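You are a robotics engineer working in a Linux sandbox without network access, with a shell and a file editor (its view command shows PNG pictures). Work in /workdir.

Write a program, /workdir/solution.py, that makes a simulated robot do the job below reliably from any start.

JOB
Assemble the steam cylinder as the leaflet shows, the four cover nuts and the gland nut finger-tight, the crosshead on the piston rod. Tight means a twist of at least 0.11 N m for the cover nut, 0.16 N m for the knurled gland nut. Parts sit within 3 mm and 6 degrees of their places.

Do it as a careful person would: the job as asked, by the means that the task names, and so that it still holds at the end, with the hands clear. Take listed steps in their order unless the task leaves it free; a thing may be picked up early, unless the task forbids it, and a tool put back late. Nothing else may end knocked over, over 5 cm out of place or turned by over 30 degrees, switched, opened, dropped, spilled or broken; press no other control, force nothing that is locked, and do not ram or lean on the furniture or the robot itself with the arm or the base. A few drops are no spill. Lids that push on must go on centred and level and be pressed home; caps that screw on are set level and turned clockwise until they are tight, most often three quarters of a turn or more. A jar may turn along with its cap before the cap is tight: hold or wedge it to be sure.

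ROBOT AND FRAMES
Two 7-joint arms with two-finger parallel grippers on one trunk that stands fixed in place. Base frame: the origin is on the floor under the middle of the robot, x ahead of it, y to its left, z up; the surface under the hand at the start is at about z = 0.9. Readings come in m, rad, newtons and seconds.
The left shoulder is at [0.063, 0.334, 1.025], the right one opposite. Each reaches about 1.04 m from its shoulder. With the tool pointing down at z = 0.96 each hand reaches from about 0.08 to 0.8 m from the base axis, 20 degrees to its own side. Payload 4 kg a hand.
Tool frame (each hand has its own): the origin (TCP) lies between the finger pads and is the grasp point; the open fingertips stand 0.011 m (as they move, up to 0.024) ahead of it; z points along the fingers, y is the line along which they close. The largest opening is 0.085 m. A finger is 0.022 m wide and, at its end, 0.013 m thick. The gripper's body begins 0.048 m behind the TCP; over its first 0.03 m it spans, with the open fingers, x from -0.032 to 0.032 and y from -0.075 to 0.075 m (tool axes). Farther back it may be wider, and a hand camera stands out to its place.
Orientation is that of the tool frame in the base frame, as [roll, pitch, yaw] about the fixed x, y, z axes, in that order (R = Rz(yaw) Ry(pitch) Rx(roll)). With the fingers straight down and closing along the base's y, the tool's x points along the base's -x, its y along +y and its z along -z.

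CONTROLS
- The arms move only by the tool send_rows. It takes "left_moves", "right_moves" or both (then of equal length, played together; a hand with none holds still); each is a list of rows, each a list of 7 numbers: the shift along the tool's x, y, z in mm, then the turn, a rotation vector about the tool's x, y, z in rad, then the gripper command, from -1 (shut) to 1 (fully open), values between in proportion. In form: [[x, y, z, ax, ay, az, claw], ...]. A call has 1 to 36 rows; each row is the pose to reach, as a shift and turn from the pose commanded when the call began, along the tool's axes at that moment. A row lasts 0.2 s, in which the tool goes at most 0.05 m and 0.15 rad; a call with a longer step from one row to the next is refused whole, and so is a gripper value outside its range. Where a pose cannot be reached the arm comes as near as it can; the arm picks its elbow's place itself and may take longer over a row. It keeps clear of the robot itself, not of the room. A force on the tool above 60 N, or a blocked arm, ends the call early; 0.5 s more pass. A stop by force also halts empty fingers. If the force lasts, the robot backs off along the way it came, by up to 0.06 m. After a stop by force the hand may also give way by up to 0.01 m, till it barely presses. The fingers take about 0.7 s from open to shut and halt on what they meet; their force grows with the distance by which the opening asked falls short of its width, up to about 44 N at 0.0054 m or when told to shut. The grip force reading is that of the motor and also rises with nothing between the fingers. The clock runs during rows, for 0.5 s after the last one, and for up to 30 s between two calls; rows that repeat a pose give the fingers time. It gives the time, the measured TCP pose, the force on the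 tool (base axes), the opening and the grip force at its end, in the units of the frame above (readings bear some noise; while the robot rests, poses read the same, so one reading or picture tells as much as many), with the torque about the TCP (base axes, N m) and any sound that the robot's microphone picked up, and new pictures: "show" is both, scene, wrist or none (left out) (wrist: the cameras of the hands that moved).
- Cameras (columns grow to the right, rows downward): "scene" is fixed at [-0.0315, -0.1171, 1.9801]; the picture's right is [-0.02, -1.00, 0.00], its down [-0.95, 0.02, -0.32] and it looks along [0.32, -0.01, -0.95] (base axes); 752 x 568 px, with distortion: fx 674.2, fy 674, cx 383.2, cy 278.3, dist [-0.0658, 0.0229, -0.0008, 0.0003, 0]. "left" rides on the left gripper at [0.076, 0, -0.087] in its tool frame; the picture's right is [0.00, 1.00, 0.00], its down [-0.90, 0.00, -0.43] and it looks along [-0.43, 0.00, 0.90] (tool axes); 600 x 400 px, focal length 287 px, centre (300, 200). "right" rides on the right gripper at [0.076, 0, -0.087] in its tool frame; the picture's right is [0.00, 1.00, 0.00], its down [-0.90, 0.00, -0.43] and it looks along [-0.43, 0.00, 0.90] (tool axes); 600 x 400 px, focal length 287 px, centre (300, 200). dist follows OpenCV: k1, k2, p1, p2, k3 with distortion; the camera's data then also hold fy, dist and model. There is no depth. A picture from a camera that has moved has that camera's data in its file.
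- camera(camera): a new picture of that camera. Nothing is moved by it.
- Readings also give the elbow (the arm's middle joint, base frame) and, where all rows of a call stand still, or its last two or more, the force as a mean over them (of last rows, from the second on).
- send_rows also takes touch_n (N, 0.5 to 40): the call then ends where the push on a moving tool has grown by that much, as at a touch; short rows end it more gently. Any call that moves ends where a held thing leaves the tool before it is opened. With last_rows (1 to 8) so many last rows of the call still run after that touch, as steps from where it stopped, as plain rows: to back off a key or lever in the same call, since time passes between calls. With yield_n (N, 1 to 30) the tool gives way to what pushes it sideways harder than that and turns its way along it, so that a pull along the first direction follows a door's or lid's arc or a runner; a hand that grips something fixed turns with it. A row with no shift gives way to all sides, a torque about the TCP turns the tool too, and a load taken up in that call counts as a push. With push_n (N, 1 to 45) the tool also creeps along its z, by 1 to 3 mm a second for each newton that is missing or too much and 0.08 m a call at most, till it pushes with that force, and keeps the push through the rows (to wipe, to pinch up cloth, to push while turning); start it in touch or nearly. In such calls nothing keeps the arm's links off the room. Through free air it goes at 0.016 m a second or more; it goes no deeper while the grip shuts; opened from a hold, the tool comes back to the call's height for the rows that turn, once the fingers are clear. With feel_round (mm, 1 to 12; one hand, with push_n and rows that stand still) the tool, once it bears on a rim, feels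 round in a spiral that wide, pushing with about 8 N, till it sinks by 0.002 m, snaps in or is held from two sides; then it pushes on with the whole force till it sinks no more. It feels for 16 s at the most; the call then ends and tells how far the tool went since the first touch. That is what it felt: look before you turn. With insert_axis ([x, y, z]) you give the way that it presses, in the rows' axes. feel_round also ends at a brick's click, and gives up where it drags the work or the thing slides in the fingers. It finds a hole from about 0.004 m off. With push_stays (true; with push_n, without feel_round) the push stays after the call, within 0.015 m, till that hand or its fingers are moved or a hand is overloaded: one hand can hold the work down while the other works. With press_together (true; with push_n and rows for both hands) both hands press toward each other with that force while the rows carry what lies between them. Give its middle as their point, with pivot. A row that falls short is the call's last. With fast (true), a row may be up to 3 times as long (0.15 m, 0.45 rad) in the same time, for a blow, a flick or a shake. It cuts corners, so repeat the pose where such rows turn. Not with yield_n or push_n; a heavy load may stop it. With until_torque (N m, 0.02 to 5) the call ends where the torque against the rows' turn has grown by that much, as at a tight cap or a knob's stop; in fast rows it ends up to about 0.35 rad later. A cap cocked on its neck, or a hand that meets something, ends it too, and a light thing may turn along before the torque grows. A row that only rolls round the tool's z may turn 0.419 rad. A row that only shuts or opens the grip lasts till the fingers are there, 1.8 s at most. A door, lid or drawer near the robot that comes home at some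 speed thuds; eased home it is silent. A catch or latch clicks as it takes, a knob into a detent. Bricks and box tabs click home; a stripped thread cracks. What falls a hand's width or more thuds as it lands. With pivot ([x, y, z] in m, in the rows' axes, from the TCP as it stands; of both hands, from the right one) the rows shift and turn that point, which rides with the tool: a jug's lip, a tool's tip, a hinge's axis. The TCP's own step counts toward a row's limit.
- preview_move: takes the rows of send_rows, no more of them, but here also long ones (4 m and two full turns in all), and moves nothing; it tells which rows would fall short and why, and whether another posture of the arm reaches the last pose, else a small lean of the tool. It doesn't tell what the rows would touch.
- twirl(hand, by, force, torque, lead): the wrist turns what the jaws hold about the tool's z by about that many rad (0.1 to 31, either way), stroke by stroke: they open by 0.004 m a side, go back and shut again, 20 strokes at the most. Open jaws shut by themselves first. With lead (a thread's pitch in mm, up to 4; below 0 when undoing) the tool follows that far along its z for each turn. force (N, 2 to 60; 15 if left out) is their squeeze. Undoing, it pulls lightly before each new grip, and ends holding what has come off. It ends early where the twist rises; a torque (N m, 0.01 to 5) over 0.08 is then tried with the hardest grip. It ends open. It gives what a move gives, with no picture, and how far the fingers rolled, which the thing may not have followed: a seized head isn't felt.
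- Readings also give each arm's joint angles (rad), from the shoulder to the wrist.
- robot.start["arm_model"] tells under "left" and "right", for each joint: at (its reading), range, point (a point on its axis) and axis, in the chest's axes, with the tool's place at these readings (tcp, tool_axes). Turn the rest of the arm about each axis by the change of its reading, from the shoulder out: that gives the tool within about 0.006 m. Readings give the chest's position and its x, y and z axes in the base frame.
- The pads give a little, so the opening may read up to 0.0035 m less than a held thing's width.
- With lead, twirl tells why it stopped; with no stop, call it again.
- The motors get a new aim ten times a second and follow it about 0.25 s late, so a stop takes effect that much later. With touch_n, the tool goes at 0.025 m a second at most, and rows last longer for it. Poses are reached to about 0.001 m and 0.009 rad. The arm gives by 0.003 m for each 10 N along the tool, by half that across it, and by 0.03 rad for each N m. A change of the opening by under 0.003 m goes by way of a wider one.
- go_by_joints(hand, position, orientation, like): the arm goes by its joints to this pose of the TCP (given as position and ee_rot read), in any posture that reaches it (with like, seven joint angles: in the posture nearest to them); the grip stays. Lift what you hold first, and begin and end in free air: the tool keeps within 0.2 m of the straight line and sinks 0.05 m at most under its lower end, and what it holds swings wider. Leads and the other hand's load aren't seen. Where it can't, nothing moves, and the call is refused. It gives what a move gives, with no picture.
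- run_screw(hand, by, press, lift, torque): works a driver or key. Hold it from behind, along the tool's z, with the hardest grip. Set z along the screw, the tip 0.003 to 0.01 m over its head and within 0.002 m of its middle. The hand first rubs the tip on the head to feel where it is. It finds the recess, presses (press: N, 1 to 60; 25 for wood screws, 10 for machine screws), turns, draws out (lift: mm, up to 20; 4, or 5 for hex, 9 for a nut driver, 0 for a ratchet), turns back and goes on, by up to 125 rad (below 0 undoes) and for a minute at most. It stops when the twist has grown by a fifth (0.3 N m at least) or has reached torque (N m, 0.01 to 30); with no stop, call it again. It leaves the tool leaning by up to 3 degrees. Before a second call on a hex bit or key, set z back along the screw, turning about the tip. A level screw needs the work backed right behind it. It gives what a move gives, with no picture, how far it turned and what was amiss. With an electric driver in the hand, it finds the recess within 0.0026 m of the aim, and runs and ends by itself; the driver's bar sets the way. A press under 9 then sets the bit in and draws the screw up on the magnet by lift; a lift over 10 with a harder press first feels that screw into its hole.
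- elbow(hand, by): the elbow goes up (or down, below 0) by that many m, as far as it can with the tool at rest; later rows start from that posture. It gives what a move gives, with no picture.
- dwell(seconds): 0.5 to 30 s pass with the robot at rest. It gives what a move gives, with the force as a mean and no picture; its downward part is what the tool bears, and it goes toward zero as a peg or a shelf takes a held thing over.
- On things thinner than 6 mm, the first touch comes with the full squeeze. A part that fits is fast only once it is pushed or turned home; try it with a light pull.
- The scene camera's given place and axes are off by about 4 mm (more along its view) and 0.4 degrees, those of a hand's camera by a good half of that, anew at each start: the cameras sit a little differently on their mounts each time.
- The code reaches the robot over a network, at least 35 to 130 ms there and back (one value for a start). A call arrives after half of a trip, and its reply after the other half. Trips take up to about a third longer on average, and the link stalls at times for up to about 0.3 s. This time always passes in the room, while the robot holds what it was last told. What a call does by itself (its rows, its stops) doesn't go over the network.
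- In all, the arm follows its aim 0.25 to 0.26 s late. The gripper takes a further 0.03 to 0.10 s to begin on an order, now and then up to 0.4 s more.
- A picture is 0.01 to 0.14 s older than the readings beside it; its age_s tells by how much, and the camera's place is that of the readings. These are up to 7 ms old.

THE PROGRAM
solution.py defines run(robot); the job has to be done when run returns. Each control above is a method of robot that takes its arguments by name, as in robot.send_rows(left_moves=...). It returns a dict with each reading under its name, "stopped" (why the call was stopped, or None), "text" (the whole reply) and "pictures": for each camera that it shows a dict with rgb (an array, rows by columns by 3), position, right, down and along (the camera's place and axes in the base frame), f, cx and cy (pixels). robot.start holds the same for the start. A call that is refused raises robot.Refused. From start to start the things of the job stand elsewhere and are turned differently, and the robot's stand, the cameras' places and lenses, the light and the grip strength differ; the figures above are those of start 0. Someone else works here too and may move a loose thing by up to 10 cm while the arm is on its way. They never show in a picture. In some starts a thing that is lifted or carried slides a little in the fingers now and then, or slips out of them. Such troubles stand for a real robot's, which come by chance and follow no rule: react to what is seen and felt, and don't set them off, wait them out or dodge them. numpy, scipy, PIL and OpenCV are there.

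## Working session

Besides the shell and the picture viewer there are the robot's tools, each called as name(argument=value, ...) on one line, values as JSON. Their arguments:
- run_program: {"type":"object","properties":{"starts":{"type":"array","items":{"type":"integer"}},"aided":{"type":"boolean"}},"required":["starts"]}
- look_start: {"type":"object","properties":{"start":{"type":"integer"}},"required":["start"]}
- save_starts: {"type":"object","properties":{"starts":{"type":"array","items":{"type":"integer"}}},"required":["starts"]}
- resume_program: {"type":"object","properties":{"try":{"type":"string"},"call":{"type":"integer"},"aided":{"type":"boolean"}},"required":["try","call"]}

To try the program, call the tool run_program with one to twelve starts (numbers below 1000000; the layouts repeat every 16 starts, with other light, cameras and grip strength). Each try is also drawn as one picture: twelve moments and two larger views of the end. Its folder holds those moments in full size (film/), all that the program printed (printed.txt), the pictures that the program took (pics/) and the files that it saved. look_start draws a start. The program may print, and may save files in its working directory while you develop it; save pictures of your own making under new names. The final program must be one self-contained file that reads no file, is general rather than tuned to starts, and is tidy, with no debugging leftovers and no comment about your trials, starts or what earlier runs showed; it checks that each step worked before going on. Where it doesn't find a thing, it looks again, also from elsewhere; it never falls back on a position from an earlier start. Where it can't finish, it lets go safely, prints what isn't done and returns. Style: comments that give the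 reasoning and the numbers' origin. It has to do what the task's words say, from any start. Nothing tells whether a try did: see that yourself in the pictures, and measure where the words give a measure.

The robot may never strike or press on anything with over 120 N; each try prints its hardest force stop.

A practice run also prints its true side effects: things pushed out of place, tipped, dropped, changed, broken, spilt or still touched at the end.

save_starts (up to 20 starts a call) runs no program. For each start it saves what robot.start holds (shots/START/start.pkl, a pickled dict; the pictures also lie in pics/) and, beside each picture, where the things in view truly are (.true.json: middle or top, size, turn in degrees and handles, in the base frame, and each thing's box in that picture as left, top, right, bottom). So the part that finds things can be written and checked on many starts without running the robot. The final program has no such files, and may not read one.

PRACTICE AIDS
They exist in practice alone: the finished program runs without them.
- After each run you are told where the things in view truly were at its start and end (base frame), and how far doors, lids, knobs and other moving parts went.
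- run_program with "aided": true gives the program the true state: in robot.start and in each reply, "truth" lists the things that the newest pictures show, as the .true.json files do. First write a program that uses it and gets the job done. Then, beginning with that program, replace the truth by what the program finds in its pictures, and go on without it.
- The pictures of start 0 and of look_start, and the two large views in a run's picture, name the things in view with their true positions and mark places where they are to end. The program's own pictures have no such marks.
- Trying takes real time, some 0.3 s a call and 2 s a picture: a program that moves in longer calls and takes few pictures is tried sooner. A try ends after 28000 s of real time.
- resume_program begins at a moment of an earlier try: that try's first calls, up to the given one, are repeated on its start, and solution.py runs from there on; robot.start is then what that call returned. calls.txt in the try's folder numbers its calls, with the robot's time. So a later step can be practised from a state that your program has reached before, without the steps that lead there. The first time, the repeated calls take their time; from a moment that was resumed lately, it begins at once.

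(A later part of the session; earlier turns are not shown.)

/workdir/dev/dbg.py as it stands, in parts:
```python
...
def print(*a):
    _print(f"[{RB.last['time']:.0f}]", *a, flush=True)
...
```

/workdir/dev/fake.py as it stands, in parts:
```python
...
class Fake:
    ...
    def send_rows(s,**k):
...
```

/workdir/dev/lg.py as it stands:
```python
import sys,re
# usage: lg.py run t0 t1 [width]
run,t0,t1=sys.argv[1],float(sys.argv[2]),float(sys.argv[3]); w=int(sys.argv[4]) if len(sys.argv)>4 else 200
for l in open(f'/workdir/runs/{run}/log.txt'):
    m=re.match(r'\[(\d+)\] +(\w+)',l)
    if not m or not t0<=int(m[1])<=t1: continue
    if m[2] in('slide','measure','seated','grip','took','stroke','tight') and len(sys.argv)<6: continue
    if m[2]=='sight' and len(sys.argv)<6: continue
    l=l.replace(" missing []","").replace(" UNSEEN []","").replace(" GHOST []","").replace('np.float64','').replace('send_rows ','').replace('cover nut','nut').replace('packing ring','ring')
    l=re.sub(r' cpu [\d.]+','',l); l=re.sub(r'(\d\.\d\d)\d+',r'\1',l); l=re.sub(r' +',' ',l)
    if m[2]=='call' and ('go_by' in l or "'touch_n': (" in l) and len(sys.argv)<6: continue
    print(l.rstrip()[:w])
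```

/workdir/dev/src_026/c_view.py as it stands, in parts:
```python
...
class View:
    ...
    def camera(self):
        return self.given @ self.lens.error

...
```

```bash
cd /workdir; cat src/a_head.py | sed -n 1,30p; cat src/b_shapes.py
```

```text
"""Assemble the steam cylinder in the order of its leaflet.

Gasket, piston, back cover, four cover nuts, neck bush, two packing rings, gland nut, crosshead.

Everything is found with the hand cameras, by fitting the edges of a model of each thing to the
pictures. The left hand does the fitting; the right hand passes it what lies beyond its reach.
Units are m, rad, N and N m, save in the models, which are written in mm. A pose is a 4 x 4 matrix.
"""
import functools
import itertools

import cv2
import numpy as np
from scipy.optimize import least_squares
from scipy.spatial.transform import Rotation

MM = 0.001
DEG = np.pi / 180
X, Y, Z = np.eye(3)
FINGERS_DOWN = np.diag([-1.0, 1.0, -1.0])
BENCH_HEIGHT = 0.9      # from the brief; the cameras are calibrated against it


class Trouble(Exception):
    """A step did not work out; the message says what was seen or felt. `place` is where
    things may no longer lie as believed."""

    def __init__(self, message, place=None):
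        super().__init__(message)
        self.place = place
# ------------------------------------------------------------------------------------ models

class Piece:
    """A box, a round bar or a hexagon bar along its own z. Sizes are given in mm."""

    def __init__(self, kind, half, centre, rotation=np.eye(3), seen=True):
        self.kind, self.seen = kind, seen   # unseen: an obstacle, but its edges are not fitted
        self.half = np.array(half) * MM
        self.frame = pose(np.array(centre) * MM, rotation)
        self.edges = [self._placed(*edge) for edge in self._edges()] if seen else []

    def distance(self, points):
        """Distance to the surface, below zero inside; off a corner it is a little too short."""
        points = np.abs(within(self.frame, points))
        x, y, z = points[..., 0], points[..., 1], points[..., 2]
        if self.kind == "box":
            across = np.maximum(x - self.half[0], y - self.half[1])
        elif self.kind == "round":
            across = np.sqrt(x * x + y * y) - self.half[0]
        else:
            across = np.maximum(x, 0.5 * x + 0.866 * y) - self.half[0]
        return np.maximum(across, z - self.half[2])

    def _placed(self, points, tangents):
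        return carried(self.frame, points), tangents @ self.frame[:3, :3].T

    @staticmethod
    def _line(a, b):
        count = int(np.clip(length(b - a) / (3 * MM), 1, 24))
        along = (np.arange(count)[:, None] + 0.5) / count
        return a + (b - a) * along, np.tile(unit(b - a), (count, 1))

    def _edges(self):
        hx, hy, hz = self.half
        if self.kind == "round":
            count = int(np.clip(hx / MM * 2.5, 16, 56))
            angles = np.arange(count) * 2 * np.pi / count
            return [(hx * heading(angles) + z * Z, heading(angles + np.pi / 2)) for z in (-hz, hz)]
        if self.kind == "box":
            corners = np.array([[hx, hy, 0], [-hx, hy, 0], [-hx, -hy, 0], [hx, -hy, 0]])
        else:
            corners = hx / 0.866 * heading(np.arange(30, 390, 60) * DEG)
        rims = [self._line(a + z * Z, b + z * Z)
                for a, b in zip(corners, np.roll(corners, 1, 0)) for z in (-hz, hz)]
        return rims + [self._line(a - hz * Z, a + hz * Z) for a in corners]

    def flanks(self, eye):
        """The two lines along a round bar at which it ends, seen from `eye`."""
        eye = within(self.frame, eye)
        radius, _, hz = self.half
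        if self.kind != "round" or not self.seen or hz < 2 * MM or length(eye[:2]) <= radius:
            return []
        angles = np.arctan2(eye[1], eye[0]) + np.array([-1, 1]) * np.arccos(radius / length(eye[:2]))
        return [self._placed(*self._line(a - hz * Z, a + hz * Z)) for a in radius * heading(angles)]


def bar(radius, bottom, top, at=(0, 0), kind="round", seen=True):
    return Piece(kind, (radius, radius, (top - bottom) / 2), (*at[:2], (top + bottom) / 2), seen=seen)


def block(xs, ys, zs, seen=True):
    spans = np.array([xs, ys, zs], float)
    return Piece("box", np.abs(spans[:, 1] - spans[:, 0]) / 2, spans.mean(1), seen=seen)


def skin(piece, step):
    """Points spread over the surface of a piece."""
    points = lattice(*[spread(h, step) for h in piece.half])
    points = points[(np.abs(points) > piece.half - 1e-9).any(1)]
    if piece.kind != "box":
        points[:, :2] *= (piece.half[0] / np.maximum(length(points[:, :2]), piece.half[0]))[:, None]
    return carried(piece.frame, points)


class Shape:
    """Solid pieces less holes. The origin is the middle of the underside, z is up."""

    # Steps along a line of sight, close at first so as not to skip the 2 mm gasket.
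    SIGHT = np.r_[0.8, 1.6, 3, 5, 7.5, 10, 14, 19, 25, 32, 40:150:10] * MM

    def __init__(self, name, solids, holes=(), decks=0, period=0, tilts=(), flips=False):
        self.name, self.solids, self.holes = name, solids, holes
        self.flips = flips                  # it can stand on its head, and then looks different
        self.period = period * DEG          # the turn after which it looks the same; 0 if round
        self.tilts = np.array(tilts) * DEG  # how it may lean on an edge or lie on its side
        self.decks = solids[:decks]         # the first so many pieces are flat enough to lie on
        self.skin = np.vstack([skin(piece, max(4 * MM, piece.half.max() / 5)) for piece in solids])
        corners = np.vstack([carried(piece.frame, lattice(*[(-h, h) for h in piece.half]))
                             for piece in solids])
        self.height = corners[:, 2].max()
        self.middle = (corners.min(0) + corners.max(0)) / 2
        self.half = corners.max(0) - self.middle
        self.reach = length(corners - self.middle).max()
        # Let go at a lean up to two thirds of that at which it would topple, it comes to stand.
        self.rights = 0.65 * np.arctan2(solids[0].half[0], self.middle[2])
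        self._outlines = {}

    def distance(self, points):
        """Distance to the solid pieces, as if they had no holes."""
        return np.min([piece.distance(points) for piece in self.solids], 0)

    def outline(self, eye):
        """Points on the edges that can be seen from `eye`, and the edges' directions there."""
        edges = [edge for piece in self.solids for edge in piece.edges + piece.flanks(eye)]
        edges += [edge for hole in self.holes for edge in hole.edges]
        points, tangents = (np.vstack(column) for column in zip(*edges))
        sight = points + unit(eye - points) * self.SIGHT[self.SIGHT < 2 * self.reach, None, None]
        # A hole is made 0.5 mm wider, so that it leaves no skin where it ends flush with a face.
        gaps = np.max([self.distance(sight)] + [0.5 * MM - hole.distance(sight) for hole in self.holes], 0)
        clear = gaps.min(0) > -0.25 * MM
        return points[clear], tangents[clear]

    def rough_outline(self, direction):
        """Forty points of the outline from about that direction, remembered, for searching."""
        key = tuple(np.round(direction * 5).astype(int))
        if key not in self._outlines:
            points, tangents = self.outline(self.middle + 0.3 * unit(np.array(key, float)))
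            keep = np.linspace(0, len(points) - 1, 40).astype(int)
            self._outlines[key] = np.stack([points[keep] - self.middle, tangents[keep]])
        return self._outlines[key]

    def depth(self, rotations):
        """How far the middle is above the lowest point, for each way of being turned."""
        return -((self.skin - self.middle) @ np.asarray(rotations)[..., 2, :].T).min(0)


# All sizes were measured on the things themselves, in calibrated pictures and with the fingers.
STUDS = 50 * heading(np.array([45, 135, 225, 315]) * DEG)      # mm from the cylinder's axis
SHEET_SLOPE = 62 * DEG
CYLINDER = Shape(
    "cylinder",
    [bar(62, 88, 100), block((-75, 75), (-75, 75), (0, 10)), block((-74, -68), (-35, 35), (22, 85)),
     bar(43, 10, 88, seen=False), bar(62, 10, 22, seen=False),
     block((-68, -30), (-30, 30), (26, 81), seen=False)]
    + [bar(4.6, 100, 127, stud) for stud in STUDS]
    + [Piece("box", (24, 9, 9), (*corner * 78, 19), turn(45 * DEG * Z), seen=False)    # two clamps
       for corner in heading(np.array([45, 225]) * DEG)[:, :2]]
    + [bar(9, 10, 37, corner * 73, seen=False) for corner in heading(np.array([45, 225]) * DEG)],
    [bar(30.2, 22, 98), bar(32.2, 98, 100)], decks=2)
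LEAFLET = Shape(
    "leaflet",
    [Piece("box", (148.5, 210, 1), (71, 0, 133), turn(-SHEET_SLOPE * Y)), block((2, 192), (-210, 210), (0, 2)),
     Piece("box", (125, 205, 18), (97, 0, 135), turn(-SHEET_SLOPE * Y), seen=False),
     block((12, 190), (-205, 205), (0, 18), seen=False),
     block((40, 190), (-205, 205), (0, 60), seen=False), block((135, 190), (-105, 105), (0, 250), seen=False)])
BOARD = Shape("peg board", [block((-55, 55), (-115, 115), (0, 8))]
              + [bar(4.2, 8, 12, peg) for peg in lattice((-27, 27), (-78, -26, 26, 78), 0)], decks=1)
# These have their fixed places round the cylinder, and are given in its frame.
BYSTANDERS = [Shape("vice", [block((-205, -73), (355, 530), (0, 25)), block((-280, -50), (390, 490), (0, 135))]),
              Shape("dish", [bar(72, 0, 45, (320, 170))]),
              Shape("ink pad and stamp", [block((238, 322), (-330, -110), (0, 80))]),
              Shape("lamp", [bar(95, 300, 470, (100, -645)), block((100, 400), (-790, -620), (0, 520))]),
              Shape("wall with its tools", [block((390, 490), (-600, 500), (0, 700))])]
# The gasket lies on two rails, 68 mm long, and may be up to 14 mm off their middle.
STAND = Shape("gasket stand", [block((-48, 48), (-56, 56), (0, 4))]
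              + [block((-48, 48), (side * 44, side * 56), (0, 14)) for side in (-1, 1)], decks=1)
GASKET = Shape("gasket", [bar(62, 0, 2)], [bar(31.3, 0, 2)] + [bar(5.8, 0, 2, stud) for stud in STUDS],
               period=90, tilts=(8, 20))
PISTON = Shape("piston", [bar(30, 0, 23.3), bar(7, 23.3, 141), bar(5, 141, 145, seen=False)],
               tilts=(10, 101.6))
COVER = Shape("back cover", [bar(61.8, 3, 15), bar(17, 15, 44.2), bar(29, 0, 3, seen=False)],
              [bar(12.2, 19, 44.2)] + [bar(5.8, 3, 15, stud) for stud in STUDS],
              decks=1, period=90, tilts=(7, 20))
LEANS = (20, 35, 50, 65, 90)
NUT = Shape("cover nut", [bar(8.3, 0, 7.5, kind="hexagon")], [bar(5.2, 0, 7.5)], period=60, tilts=LEANS)
BUSH = Shape("neck bush", [bar(11.8, 0, 8.3)], [bar(7.8, 0, 8.3)], tilts=LEANS)
RING = Shape("packing ring", [bar(11.8, 0, 7.3)], [bar(7.6, 0, 7.3)], tilts=LEANS)
GLAND = Shape("gland nut", [bar(22.3, 0, 14.6)], [bar(7.6, 10, 14.6), bar(17.2, 0, 10)],
              tilts=(15, 30, 90, 150, 165), flips=True)
CROSSHEAD = Shape(
    "crosshead",
    [bar(12.8, 0, 17), block((-17.3, 17.3), (-11, 11), (17, 50))]
    + [block((side * 17.3, side * 21.8), (-12.6, 12.6), (14.5, 53.7)) for side in (-1, 1)],
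    [bar(7.2, 0, 16), Piece("round", (4, 4, 11), (0, 0, 35), turn(90 * DEG * X))],
    period=180, tilts=(20, 45, 60, 75, 90), flips=True)


def fingertip(opening):
    """How far the fingertips stand ahead of the TCP: they swing on links 57 mm long, from 24.4 mm
    at an opening of 11 mm back to 11 mm when open (measured by touching the bench)."""
    return (24.4 - 57.15 + np.sqrt(57.15 ** 2 - (opening / MM / 2 - 5.5) ** 2)) * MM


TIP_HALF, TIP_THICK = 11, 7.3      # mm; the thickness was measured by touching the bench aslant


def finger_pieces(opening):
    """The fingers with their knuckles and links, in the tool frame; the pads and their backs come first."""
    half, tip, fingers, links = opening / MM / 2, fingertip(opening) / MM, [], []
    for side in (-1, 1):
        link = np.array([0, side * (half + 8), tip - 45]), np.array([0, side * 13, -77])
        slant = pointed(pose(), unit(link[0] - link[1]))[:3, :3]
        fingers += [block((-TIP_HALF, TIP_HALF), (side * half, side * (half + TIP_THICK)), (tip - 5, tip)),
                    block((-TIP_HALF, TIP_HALF), (side * half, side * (half + 13)), (tip - 40, tip - 5))]
        links += [block((-14, 14), (side * (half + 2), side * (half + 32)), (tip - 58, tip - 41)),
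                  Piece("box", (20, 6, 34), np.mean(link, 0), slant),
                  block((-14, 14), (side * 56, side * 76), (-92, -33))]
    return fingers + links


# The gripper's body widens toward the wrist; then come a box on its back and the two cameras.
HAND = [block((-25, 25), (-25, 25), (-62, -48)), block((-32, 32), (-38, 38), (-78, -62)), bar(38, -250, -78),
        bar(46, -350, -250), block((-52, -28), (-20, 20), (-118, -83)),
        block((61, 96), (-16, 16), (-110, -84)), block((30, 72), (-46, 46), (-163, -136))]


@functools.lru_cache(16)
def hand_points(opening, shut=None):
    """Points on the hand, and on its fingers when `shut`, as rows of x, y, z and the room to leave.
    That grows from nothing at the tips, which must come close, by 2 mm for each 100 mm behind them."""
    pieces = finger_pieces(opening)
    fingers = pieces[:4] + (finger_pieces(shut)[:4] if shut is not None else [])
    points = np.vstack([skin(piece, 7.5 * MM) for piece in fingers]
                       + [skin(piece, max(12 * MM, piece.half.max() / 4)) for piece in pieces[4:] + HAND])
    return np.c_[points, 0.02 * (fingertip(opening) - points[:, 2])]


class Thing:
    """Something on the bench, and where it was last seen."""

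    def __init__(self, shape, frame, score=1.0):
        self.shape, self.frame, self.score = shape, frame, score
        self.shown = 0.0        # how well the pictures showed it: their pixels to the square mm

    @property
    def middle(self):
        return carried(self.frame, self.shape.middle)

    def distance(self, points):
        return self.shape.distance(within(self.frame, points))


class Bench:
    """The bench top and the things known to stand on it."""

    def __init__(self):
        self.height = BENCH_HEIGHT
        self.things = []
        self.blanks = []        # where a part seemed to lie, but was not there when the hand came
        self.mishaps = []       # tool poses at which a grasp has failed
        # Loose things may have been moved: the hands cross the bench above the tallest of them.
        self.headroom = self.height + PISTON.height + 0.015

    def distance(self, points, but=(), near=0.02):
        """Distance from each point to the nearest thing; exact up to `near`."""
        gaps = points[..., 2] - self.height
        rows = np.ascontiguousarray(points.reshape(-1, 3).T)
        low, high = rows.min(1, initial=np.inf), rows.max(1, initial=-np.inf)
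        for thing in self.things:
            middle, half = thing.middle, np.abs(thing.frame[:3, :3]) @ thing.shape.half + near
            if thing not in but and (low < middle + half).all() and (high > middle - half).all():
                close = (np.abs(rows - middle[:, None]) < half[:, None]).all(0).reshape(gaps.shape)
                gaps[close] = np.minimum(gaps[close], thing.distance(points[close]))
        return gaps

    def ground(self, places, but=()):
        """The places, each put on the bench or on the highest flat face above it."""
        places = places * (1, 1, 0) + self.height * Z
        for thing in self.things:
            for deck in thing.shape.decks if thing not in but else ():
                middle = carried(thing.frame, deck.frame[:3, 3])
                over = deck.distance(within(thing.frame, places * (1, 1, 0) + middle * Z)) < 0
                places[over, 2] = np.maximum(places[over, 2], middle[2] + deck.half[2])
        return places

    def vacant(self, middle, half, step):
        """Places `step` apart, within `half` (x, y) of the middle, on which something could lie."""
        places = self.ground(middle + lattice(spread(half[0], step), spread(half[1], step), 0))
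        return places[self.distance(places + 5 * MM * Z, near=4 * MM) > 3.5 * MM]

    def clearance(self, frames, cloud, but=()):
        """For each pose of the tool, the least room round a cloud of points that rides with it."""
        frames = np.asarray(frames)
        points = cloud[:, :3] @ frames[:, :3, :3].transpose(0, 2, 1) + frames[:, None, :3, 3]
        return (self.distance(points, but) - cloud[:, 3]).min(1)

    def hides(self, points, eye, but=()):
        """Whether something stands between each point and the eye."""
        ways, hidden = unit(eye - points), np.zeros(len(points), bool)
        for thing in self.things:
            if thing not in but and thing.shape.height > 0.011:
                nearest = np.maximum(((thing.middle - points) * ways).sum(1), 0)[:, None]
                close = ~hidden & (length(points + ways * nearest - thing.middle) < thing.shape.reach)
                if close.any():
                    steps = nearest[close] + spread(thing.shape.reach, thing.shape.reach / 9)
                    sight = points[close, None] + ways[close, None] * np.maximum(steps, 0.012)[..., None]
                    hidden[close] = thing.distance(sight).min(1) < 0
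        return hidden
```

```bash
cd /workdir; cp solution.py dev/sol_030.py; cat > solution.py <<'E'
import numpy as np
def run(robot):
    def show(tag):
        r=robot.camera(camera='left'); 
        print(tag,[(t['name'],t['centre'],t['tilt'],t['foot_top_z']) for t in r['truth'] if t['name'] in('neck bush','piston with rod')])
    def st(r): print(r['left_position'],r['left_ee_rot'],r['left_force'],r['left_gripper_width'],r['stopped'])
    st(robot.start); show('held')
    c=lambda w:2*w/.085-1
    st(robot.send_rows(left_moves=[[0,0,0,0,0,0,c(.033)]])); show('released')
    st(robot.send_rows(left_moves=[[0,0,-12,0,0,0,c(.033)]])); show('up')
    st(robot.send_rows(left_moves=[[0,0,0,0,0,0,c(.017)]])); show('17')
    st(robot.send_rows(left_moves=[[0,0,2*i,0,0,0,c(.017)] for i in range(1,10)],touch_n=8)); show('touch')
    st(robot.send_rows(left_moves=[[0,0,2*i,0,0,0,c(.017)] for i in range(1,10)],touch_n=8)); show('touch2')
    st(robot.send_rows(left_moves=[[0,0,-12,0,0,0,c(.017)]])); show('up')
E
```

```text
(no output)
```

resume_program(try="030_start210", call=747, aided=true)

```text
start 210: the program ran to its end; ended at 1372 s after 13 calls; force stops 0; side effects: cy piston is still touched; picture: runs/031_start210/film.png
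truly, at the start (base frame, m): piston with rod middle [0.489, 0.339, 0.972], turned -61.0 degrees; copper gasket middle [0.261, 0.41, 0.915], turned -90.0 degrees; back cover middle [0.472, 0.594, 0.922], turned -6.0 degrees; neck bush middle [0.305, -0.206, 0.904], turned -103.0 degrees; packing ring middle [0.209, 0.218, 0.904], turned 24.0 degrees; packing ring middle [0.321, -0.151, 0.904], turned 133.0 degrees; crosshead middle [0.338, 0.048, 0.926], turned -1.0 degrees; cover nut middle [0.207, 0.138, 0.904], turned 96.0 degrees; cover nut middle [0.264, -0.083, 0.912], turned 154.0 degrees; cover nut middle [0.369, 0.149, 0.909], turned -84.0 degrees; knurled gland nut middle [0.251, -0.181, 0.908], turned -94.0 degrees; cylinder leaflet middle [0.456, -0.132, 1.033], turned -91.0 degrees; ink pad middle [0.636, 0.06, 0.908], turned -90.0 degrees; pipe wrench middle [0.803, -0.07, 1.241], turned -161.0 degrees; second fitting bench drawer middle [0.368, -0.073, 0.777], slid to 0.0 (shut 0.0, open 0.445)
truly, at the end (base frame, m): piston with rod middle [0.358, 0.232, 0.996], turned -90.0 degrees; copper gasket middle [0.357, 0.229, 1.001], turned 180.0 degrees; back cover middle [0.404, 0.631, 0.922], turned -5.0 degrees; neck bush middle [0.305, -0.206, 0.904], turned -103.0 degrees; packing ring middle [0.209, 0.218, 0.904], turned 24.0 degrees; packing ring middle [0.321, -0.151, 0.904], turned 133.0 degrees; crosshead middle [0.349, 0.048, 0.922], turned -2.0 degrees; cover nut middle [0.204, 0.134, 0.904], turned 91.0 degrees; cover nut middle [0.264, -0.083, 0.912], turned 154.0 degrees; cover nut middle [0.352, 0.134, 0.904], turned 146.0 degrees; cover nut middle [0.391, 0.195, 1.017], turned -75.0 degrees; knurled gland nut middle [0.251, -0.181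, 0.908], turned -94.0 degrees; chip brush middle [0.336, -0.51, 0.908], turned 5.0 degrees; safety goggles middle [0.286, -0.77, 0.937], turned -80.0 degrees; cylinder leaflet middle [0.474, -0.139, 1.033], turned -91.0 degrees; left fitting bench drawer middle [0.368, 0.481, 0.777], slid to 0.0 (shut 0.0, open 0.445)
truly, parts that move: second fitting bench drawer slides from 0 (shut) to 445 (open) mm: 0 at the start, 0 to 0 on the way, 0 at the end; vice jaw slides from 0 (shut) to 80 (open) mm: 0 at the start, 0 to 0 on the way, 0 at the end; left fitting bench drawer slides from 0 (shut) to 445 (open) mm: 0 at the start, 0 to 0 on the way, 0 at the end; vice screw bar turns from 0 (shut) to 200 (open) degrees: 0 at the start, 0 to 0 on the way, 0 at the end
[0.344, 0.2128, 1.0639] [-3.14, 0.003, -0.587] [-1.0, 0.7, 0.2] 0.0 stopped in row 2 (left hand): the force on the tool changed by as much as was asked; the commanded pose now lies on the row's line, as far along as the tool got
held [('piston with rod', [0.356, 0.23, 0.994], 0, [0.922, 1.067]), ('neck bush', [0.305, -0.206, 0.904], 0, [0.9, 0.909])]
[0.3409, 0.2085, 1.0639] [-3.141, 0.005, -0.592] [-6.1, -8.7, 1.4] 0.0324 None
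released [('piston with rod', [0.358, 0.232, 0.996], 3, [0.921, 1.07]), ('neck bush', [0.305, -0.206, 0.904], 0, [0.9, 0.909])]
[0.3433, 0.212, 1.0761] [-3.14, 0.002, -0.588] [-2.0, -3.4, 1.7] 0.0337 None
up [('piston with rod', [0.358, 0.232, 0.996], 3, [0.921, 1.07]), ('neck bush', [0.305, -0.206, 0.904], 0, [0.9, 0.909])]
[0.3436, 0.2134, 1.0765] [-3.141, 0.0, -0.59] [-1.1, -2.2, 2.0] 0.0164 None
17 [('piston with rod', [0.357, 0.232, 0.996], 2, [0.921, 1.07]), ('neck bush', [0.305, -0.206, 0.904], 0, [0.9, 0.909])]
[0.3439, 0.2126, 1.0743] [-3.14, 0.001, -0.588] [-1.2, -1.7, 1.9] 0.0164 stopped in row 4 (left hand): the force on the tool changed by as much as was asked; the commanded pose now lies on the row's line, as far along as the tool got
touch [('piston with rod', [0.358, 0.233, 0.996], 3, [0.921, 1.071]), ('neck bush', [0.305, -0.206, 0.904], 0, [0.9, 0.909])]
[0.3429, 0.212, 1.0734] [-3.138, -0.002, -0.59] [-0.7, -1.7, 0.6] 0.0164 stopped in row 4 (left hand): the force on the tool changed by as much as was asked; the commanded pose now lies on the row's line, as far along as the tool got
touch2 [('piston with rod', [0.358, 0.233, 0.996], 3, [0.921, 1.071]), ('neck bush', [0.305, -0.206, 0.904], 0, [0.9, 0.909])]
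[0.3429, 0.2121, 1.0848] [-3.138, -0.003, -0.588] [-0.7, -0.7, 0.2] 0.0164 None
up [('piston with rod', [0.358, 0.232, 0.996], 2, [0.921, 1.07]), ('neck bush', [0.305, -0.206, 0.904], 0, [0.9, 0.909])]
```

```bash
cd /workdir; cp dev/sol_030.py solution.py; python3 dev/lg.py 030_start205 70 900 210 all | grep -v "slide\|seated\|go_by" | cut -c1-215 | head -120
```

```text
[80] measure leaflet 0.53 [ 1.1 14.1 0. ]
[80] stock 15 gasket[-95, 180, 15] 0.79 cover[114, 310, 22] 0.70 piston[138, -23, 73] 0.74 nut[-88, -407, 7] 0.77 crosshead[-94, -476, 27] 0.68 ring[-139, -63, 4] 0.79 ring[-112, 49, 4] 0.77 bush[119, 73, 4] 0.
[80] survey [406.2 29.4 900. ] -0.01 leaflet[96, -451, 132] 0.46 ['board[-100, -239, 6] 0.44'] MB 374
[80] take gasket[-95, 180, 15] 0.79 left cost 0.02 lean 0.01
[117] sight gasket[-95, 180, 15] 0.77 pic 16 moved 0.28 true-est [-0.3 0.8 0.1] tilt 0 dyaw -0 z 0.91
[120] sight gasket[-95, 180, 15] 0.73 pic 17 moved 0.28 true-est [-0. 0.9 0.2] tilt 0 dyaw -0 z 0.91
[125] grip gasket 0.71 pic 18 d [-0.3 -1.1 0.3] turn [ 0.1 -0. 0.6] true-est [-0.1 0.3 0.5] tilt 0 dyaw 0 z 0.91 w 32.20
[127] took True 32.20
[131] grip gasket 0.67 pic 19 d [-0.2 0.2 0.3] turn [ 0. -0.3 0. ] true-est [0.1 0.9 0.6] tilt 0 dyaw 0 z 1.04 w 32.20
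[138] call 63 left {'touch_n': 3} row 5 TOUCH F [-1. 0.1 0.1] at [ 363.6 18. 1041.7]
[142] call 64 left {'push_n': 5, 'feel_round': 4} row 2 it sank and bears again, or is held from two sides F [-0.5 0.8 0.2] at [ 361.6 17.6 1021.8]
[159] take piston[138, -23, 73] 0.74 left cost 0.12 lean 0.06
[163] sight piston[138, -23, 73] 0.69 pic 22 moved 0.43 true-est [-0.2 0.1 -0.5] tilt 0 dyaw 0 z 0.9
[166] sight piston[138, -23, 73] 0.75 pic 23 moved 0.37 true-est [ 0.2 0.3 -0.5] tilt 0 dyaw 0 z 0.9
[170] grip piston 0.76 pic 24 d [-1.2 -1. -0. ] turn [ 0.1 -0.5 0.1] true-est [-0.1 0.6 0.4] tilt 0 dyaw 0 z 0.9 w 13.90
[172] took True 13.90
[175] grip piston 0.84 pic 25 d [-0.1 -0. 0.9] turn [-0. -0. -0.2] true-est [-0.7 0.2 0.9] tilt 0 dyaw 0 z 1.04 w 13.90
[202] take nut[62, -81, 9]T44 0.50 right cost 13.33 lean 23.18
[230] sight nut[63, -81, 9]T45 0.67 pic 29 moved 0.96 true-est [-1.1 0.6 0.2] tilt 45 dyaw 17 z 0.89
[232] call 106 right {'touch_n': 6} row 6 (right hand): TOUCH F [-0.3 0. -0.1] at [478.5 -80.4 979. ]
[232] TROUBLE the hand met something on its way to the nut pic 29 call 106
[267] stock 33
[267] take nut[62, -83, 8]T28 0.49 left cost 10.61 lean 18.58
[286] sight nut[62, -80, 8]T31 0.76 pic 34 moved 2.80 true-est [-0.3 -0.1 1.5] tilt 45 dyaw 0 z 0.89
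[289] call 124 left {'touch_n': 6} row 12 TOUCH F [-0.6 0.4 0.6] at [464.5 -65.9 951.1]
[289] TROUBLE the hand met something on its way to the nut pic 34 call 124
[309] stock 38 nut[62, -84, 10]T22 0.47
[309] take nut[62, -84, 10]T22 0.47 left cost 10.76 lean 20.40
[326] sight nut[62, -82, 10]T24 0.61 pic 39 moved 2.48 true-est [ 0. 2. -0.7] tilt 45 dyaw -4 z 0.89
[329] call 137 left {'touch_n': 6} row 10 TOUCH F [ 0.6 0.5 -0.2] at [466.7 -73. 961.9]
[329] TROUBLE the hand met something on its way to the nut pic 39 call 137
[351] stock 43 nut[62, -81, 8]T44 0.47
[372] drag nut[62, -81, 8]T44 0.47 left z [ 64.4 41.4 -64.3] x [19.8 72.2 66.3] way [-18.2 -23.9 0. ]
[379] call 156 left {'touch_n': 3} row 5 TOUCH F [ 0.9 -0.4 1.6] at [458.1 -59.3 939.9]
[409] stock 47 nut[60, -83, 7]T26 0.49
[434] drag nut[60, -83, 7]T26 0.49 left z [ 47.4 60.2 -64.3] x [-4.9 74.7 66.3] way [-18.5 -23.6 0. ]
[440] call 174 left {'touch_n': 3} row 6 TOUCH F [ 0.4 -0.4 0.9] at [459.9 -62.9 937.6]
[468] stock 51 nut[58, -83, 10]T59 0.64
[489] drag nut[58, -83, 10]T59 0.64 left z [ 59.1 48.8 -64.3] x [-11.1 -74. -66.3] way [-15.2 -25.9 0. ]
[497] call 192 left {'touch_n': 3} row 12 TOUCH F [-0.2 0.2 0.9] at [466.3 -54.4 933.9]
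[520] stock 55 nut[48, -107, 4] 0.69
[536] drag nut[35, 67, 14] 0.65 left z [-49.7 -58.3 -64.3] x [-86.7 31.8 38.3] way [10.5 28.1 0. ]
[542] call 209 left {'touch_n': 3} row 6 TOUCH F [-0.4 -0.8 0.4] at [443.8 109.9 942.9]
[574] stock 59 missing ['nut']
[574] take cover[114, 310, 22] 0.70 left cost 0.01 lean 0.03
[590] sight cover[114, 311, 22] 0.72 pic 60 moved 0.48 true-est [0.1 0.9 0.1] tilt 0 dyaw 0 z 0.9
[593] sight cover[114, 311, 22] 0.68 pic 61 moved 0.28 true-est [-0.1 1.1 0.1] tilt 0 dyaw 0 z 0.9
[598] grip back cover 0.65 pic 62 d [ 0.2 -1.2 0.3] turn [0.3 0.1 0.2] true-est [-0.1 1.2 1.2] tilt 0 dyaw 0 z 0.9 w 34.90
[600] took True 34.90
[604] grip back cover 0.65 pic 63 d [-0.1 -0. 0.2] turn [ 0.2 -0. -0.1] true-est [0.1 0.7 0.5] tilt 1 dyaw -0 z 1.08 w 34.90
[619] call 246 left {'touch_n': 8} row 6 TOUCH F [-1.5 0.8 -8.8] at [ 407.8 28.3 1070.7]
[623] call 247 left {'push_n': 10, 'feel_round': 4} row 2 it sank and bears again, or is held from two sides F [ 0.1 -0.1 -6.5] at [ 405.5 28.8 1045.7]
[624] call 248 left {'touch_n': 8} row 1 TOUCH F [-0.3 0.1 -7.7] at [ 405.8 28.8 1045.7]
[636] take nut[48, -107, 4] 0.69 left cost 1.25 lean 0.00
[642] sight nut[48, -107, 4] 0.63 pic 66 moved 0.54 true-est [-0.4 0.3 0.2] tilt 0 dyaw -1 z 0.9
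[646] sight nut[49, -107, 4] 0.67 pic 67 moved 0.60 true-est [-0.8 0.6 0.2] tilt 0 dyaw 0 z 0.9
[648] call 262 left {'touch_n': 4} row 5 TOUCH F [-0.2 0.1 2. ] at [454.6 -81.3 933.4]
[648] TROUBLE the fingers could not get round the nut pic 67 call 262
[665] stock 71 missing ['nut'] UNSEEN [('nut', [45, -87, 198], 22), ('nut', [30, -112, 199], 22), ('nut', [54, -128, 199], 22), ('nut', [70, -102, 199], 22)]
[665] take nut[48, -107, 4] 0.69 left cost 3.51 lean 0.00
[680] sight nut[48, -107, 4] 0.63 pic 72 moved 0.65 true-est [-0.4 0.6 0.2] tilt 0 dyaw 2 z 0.9
[684] sight nut[48, -107, 4] 0.69 pic 73 moved 0.56 true-est [-0.6 0.5 0.2] tilt 0 dyaw -0 z 0.9
[686] call 278 left {'touch_n': 4} row 5 TOUCH F [ 0. 0.2 -0.5] at [455.4 -78.1 933.3]
[686] TROUBLE the fingers could not get round the nut pic 73 call 278
[702] stock 77 nut[-34, 34, 121]T94 0.42 UNSEEN [('nut', [45, -87, 199], 21), ('nut', [30, -112, 199], 21), ('nut', [53, -127, 200], 21), ('nut', [69, -103, 199], 21)]
[702] take nut[48, -107, 4] 0.71 left cost 6.51 lean 0.00
[719] sight nut[48, -107, 4] 0.63 pic 78 moved 0.40 true-est [-0.3 0.6 0.2] tilt 0 dyaw -0 z 0.9
[722] sight nut[49, -107, 4] 0.70 pic 79 moved 0.45 true-est [-0.7 0.6 0.2] tilt 0 dyaw -1 z 0.9
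[725] call 295 left {'touch_n': 4} row 6 TOUCH F [0.6 0. 0.6] at [455.5 -78.9 933.1]
[725] TROUBLE the fingers could not get round the nut pic 79 call 295
[741] stock 83 UNSEEN [('nut', [44, -87, 199], 21), ('nut', [29, -111, 200], 21), ('nut', [54, -127, 200], 21), ('nut', [69, -103, 199], 21)]
[741] take nut[48, -107, 4] 0.69 left cost 8.44 lean 7.50
[748] sight nut[48, -107, 4] 0.71 pic 84 moved 0.54 true-est [-0. 0.2 0.2] tilt 0 dyaw -0 z 0.9
[751] sight nut[48, -107, 4] 0.71 pic 85 moved 0.00 true-est [-0. 0.2 0.2] tilt 0 dyaw -0 z 0.9
[754] call 310 left {'touch_n': 4} row 7 TOUCH F [0.8 0.5 0.3] at [457.7 -80. 932. ]
[754] TROUBLE the fingers could not get round the nut pic 85 call 310
[772] stock 89 UNSEEN [('nut', [44, -86, 199], 20), ('nut', [29, -111, 199], 20), ('nut', [52, -126, 200], 20), ('nut', [69, -104, 199], 20)]
[772] take nut[48, -107, 4] 0.70 left cost 10.43 lean 0.00
[781] sight nut[48, -107, 4] 0.70 pic 90 moved 0.57 true-est [-0.5 0.7 0.2] tilt 0 dyaw -0 z 0.9
[784] sight nut[48, -107, 4] 0.56 pic 91 moved 0.28 true-est [-0.4 0.5 0.2] tilt 0 dyaw -0 z 0.9
[787] call 326 left {'touch_n': 4} row 6 TOUCH F [0. 1.2 1.5] at [456.6 -84. 932.6]
[787] TROUBLE the fingers could not get round the nut pic 91 call 326
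[804] stock 95 UNSEEN [('nut', [45, -85, 200], 20), ('nut', [27, -110, 200], 20), ('nut', [53, -129, 200], 20), ('nut', [70, -103, 200], 20)]
[804] take nut[48, -107, 4] 0.71 left cost 10.51 lean 0.00
[813] SOUND 336 ['heard: thud']
[816] sight nut[48, -107, 4] 0.62 pic 96 moved 0.88 true-est [-0.5 0.6 0.2] tilt 0 dyaw -1 z 0.9
[819] sight nut[48, -107, 4] 0.75 pic 97 moved 0.29 true-est [-0.6 0.5 0.2] tilt 0 dyaw 0 z 0.9
[822] call 343 left {'touch_n': 4} row 6 TOUCH F [-0.2 -0.1 0.3] at [454.2 -81.6 931.8]
[822] TROUBLE the fingers could not get round the nut pic 97 call 343
[838] stock 101 nut[20, -108, 4] 0.71 UNSEEN [('nut', [48, -106, 4], 0)]
[838] take nut[20, -108, 4] 0.71 left cost 8.42 lean 7.50
[845] sight nut[20, -107, 4] 0.76 pic 102 moved 0.70 true-est [-0.5 0. 0.2] tilt 0 dyaw -0 z 0.9
[848] sight nut[20, -107, 4] 0.76 pic 103 moved 0.00 true-est [-0.5 0. 0.2] tilt 0 dyaw -0 z 0.9
[851] call 358 left {'touch_n': 4} row 6 TOUCH F [-0.3 -0.2 1.5] at [430.3 -80.7 932.9]
[851] TROUBLE the fingers could not get round the nut pic 103 call 358
[871] stock 107 UNSEEN [('nut', [48, -106, 4], 0)]
[871] take nut[20, -108, 4] 0.71 left cost 8.57 lean 7.50
[880] sight nut[20, -108, 4] 0.64 pic 108 moved 0.79 true-est [-0.7 0.1 0.2] tilt 0 dyaw -0 z 0.9
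[883] sight nut[21, -108, 4] 0.70 pic 109 moved 0.83 true-est [-1.2 0.1 0.2] tilt 0 dyaw 2 z 0.9
[886] call 375 left {'touch_n': 4} row 7 TOUCH F [-0.2 0. 0.8] at [427.2 -82.5 931.4]
[886] TROUBLE the fingers could not get round the nut pic 109 call 375
[898] end MB 374 pics 109 calls 379
```

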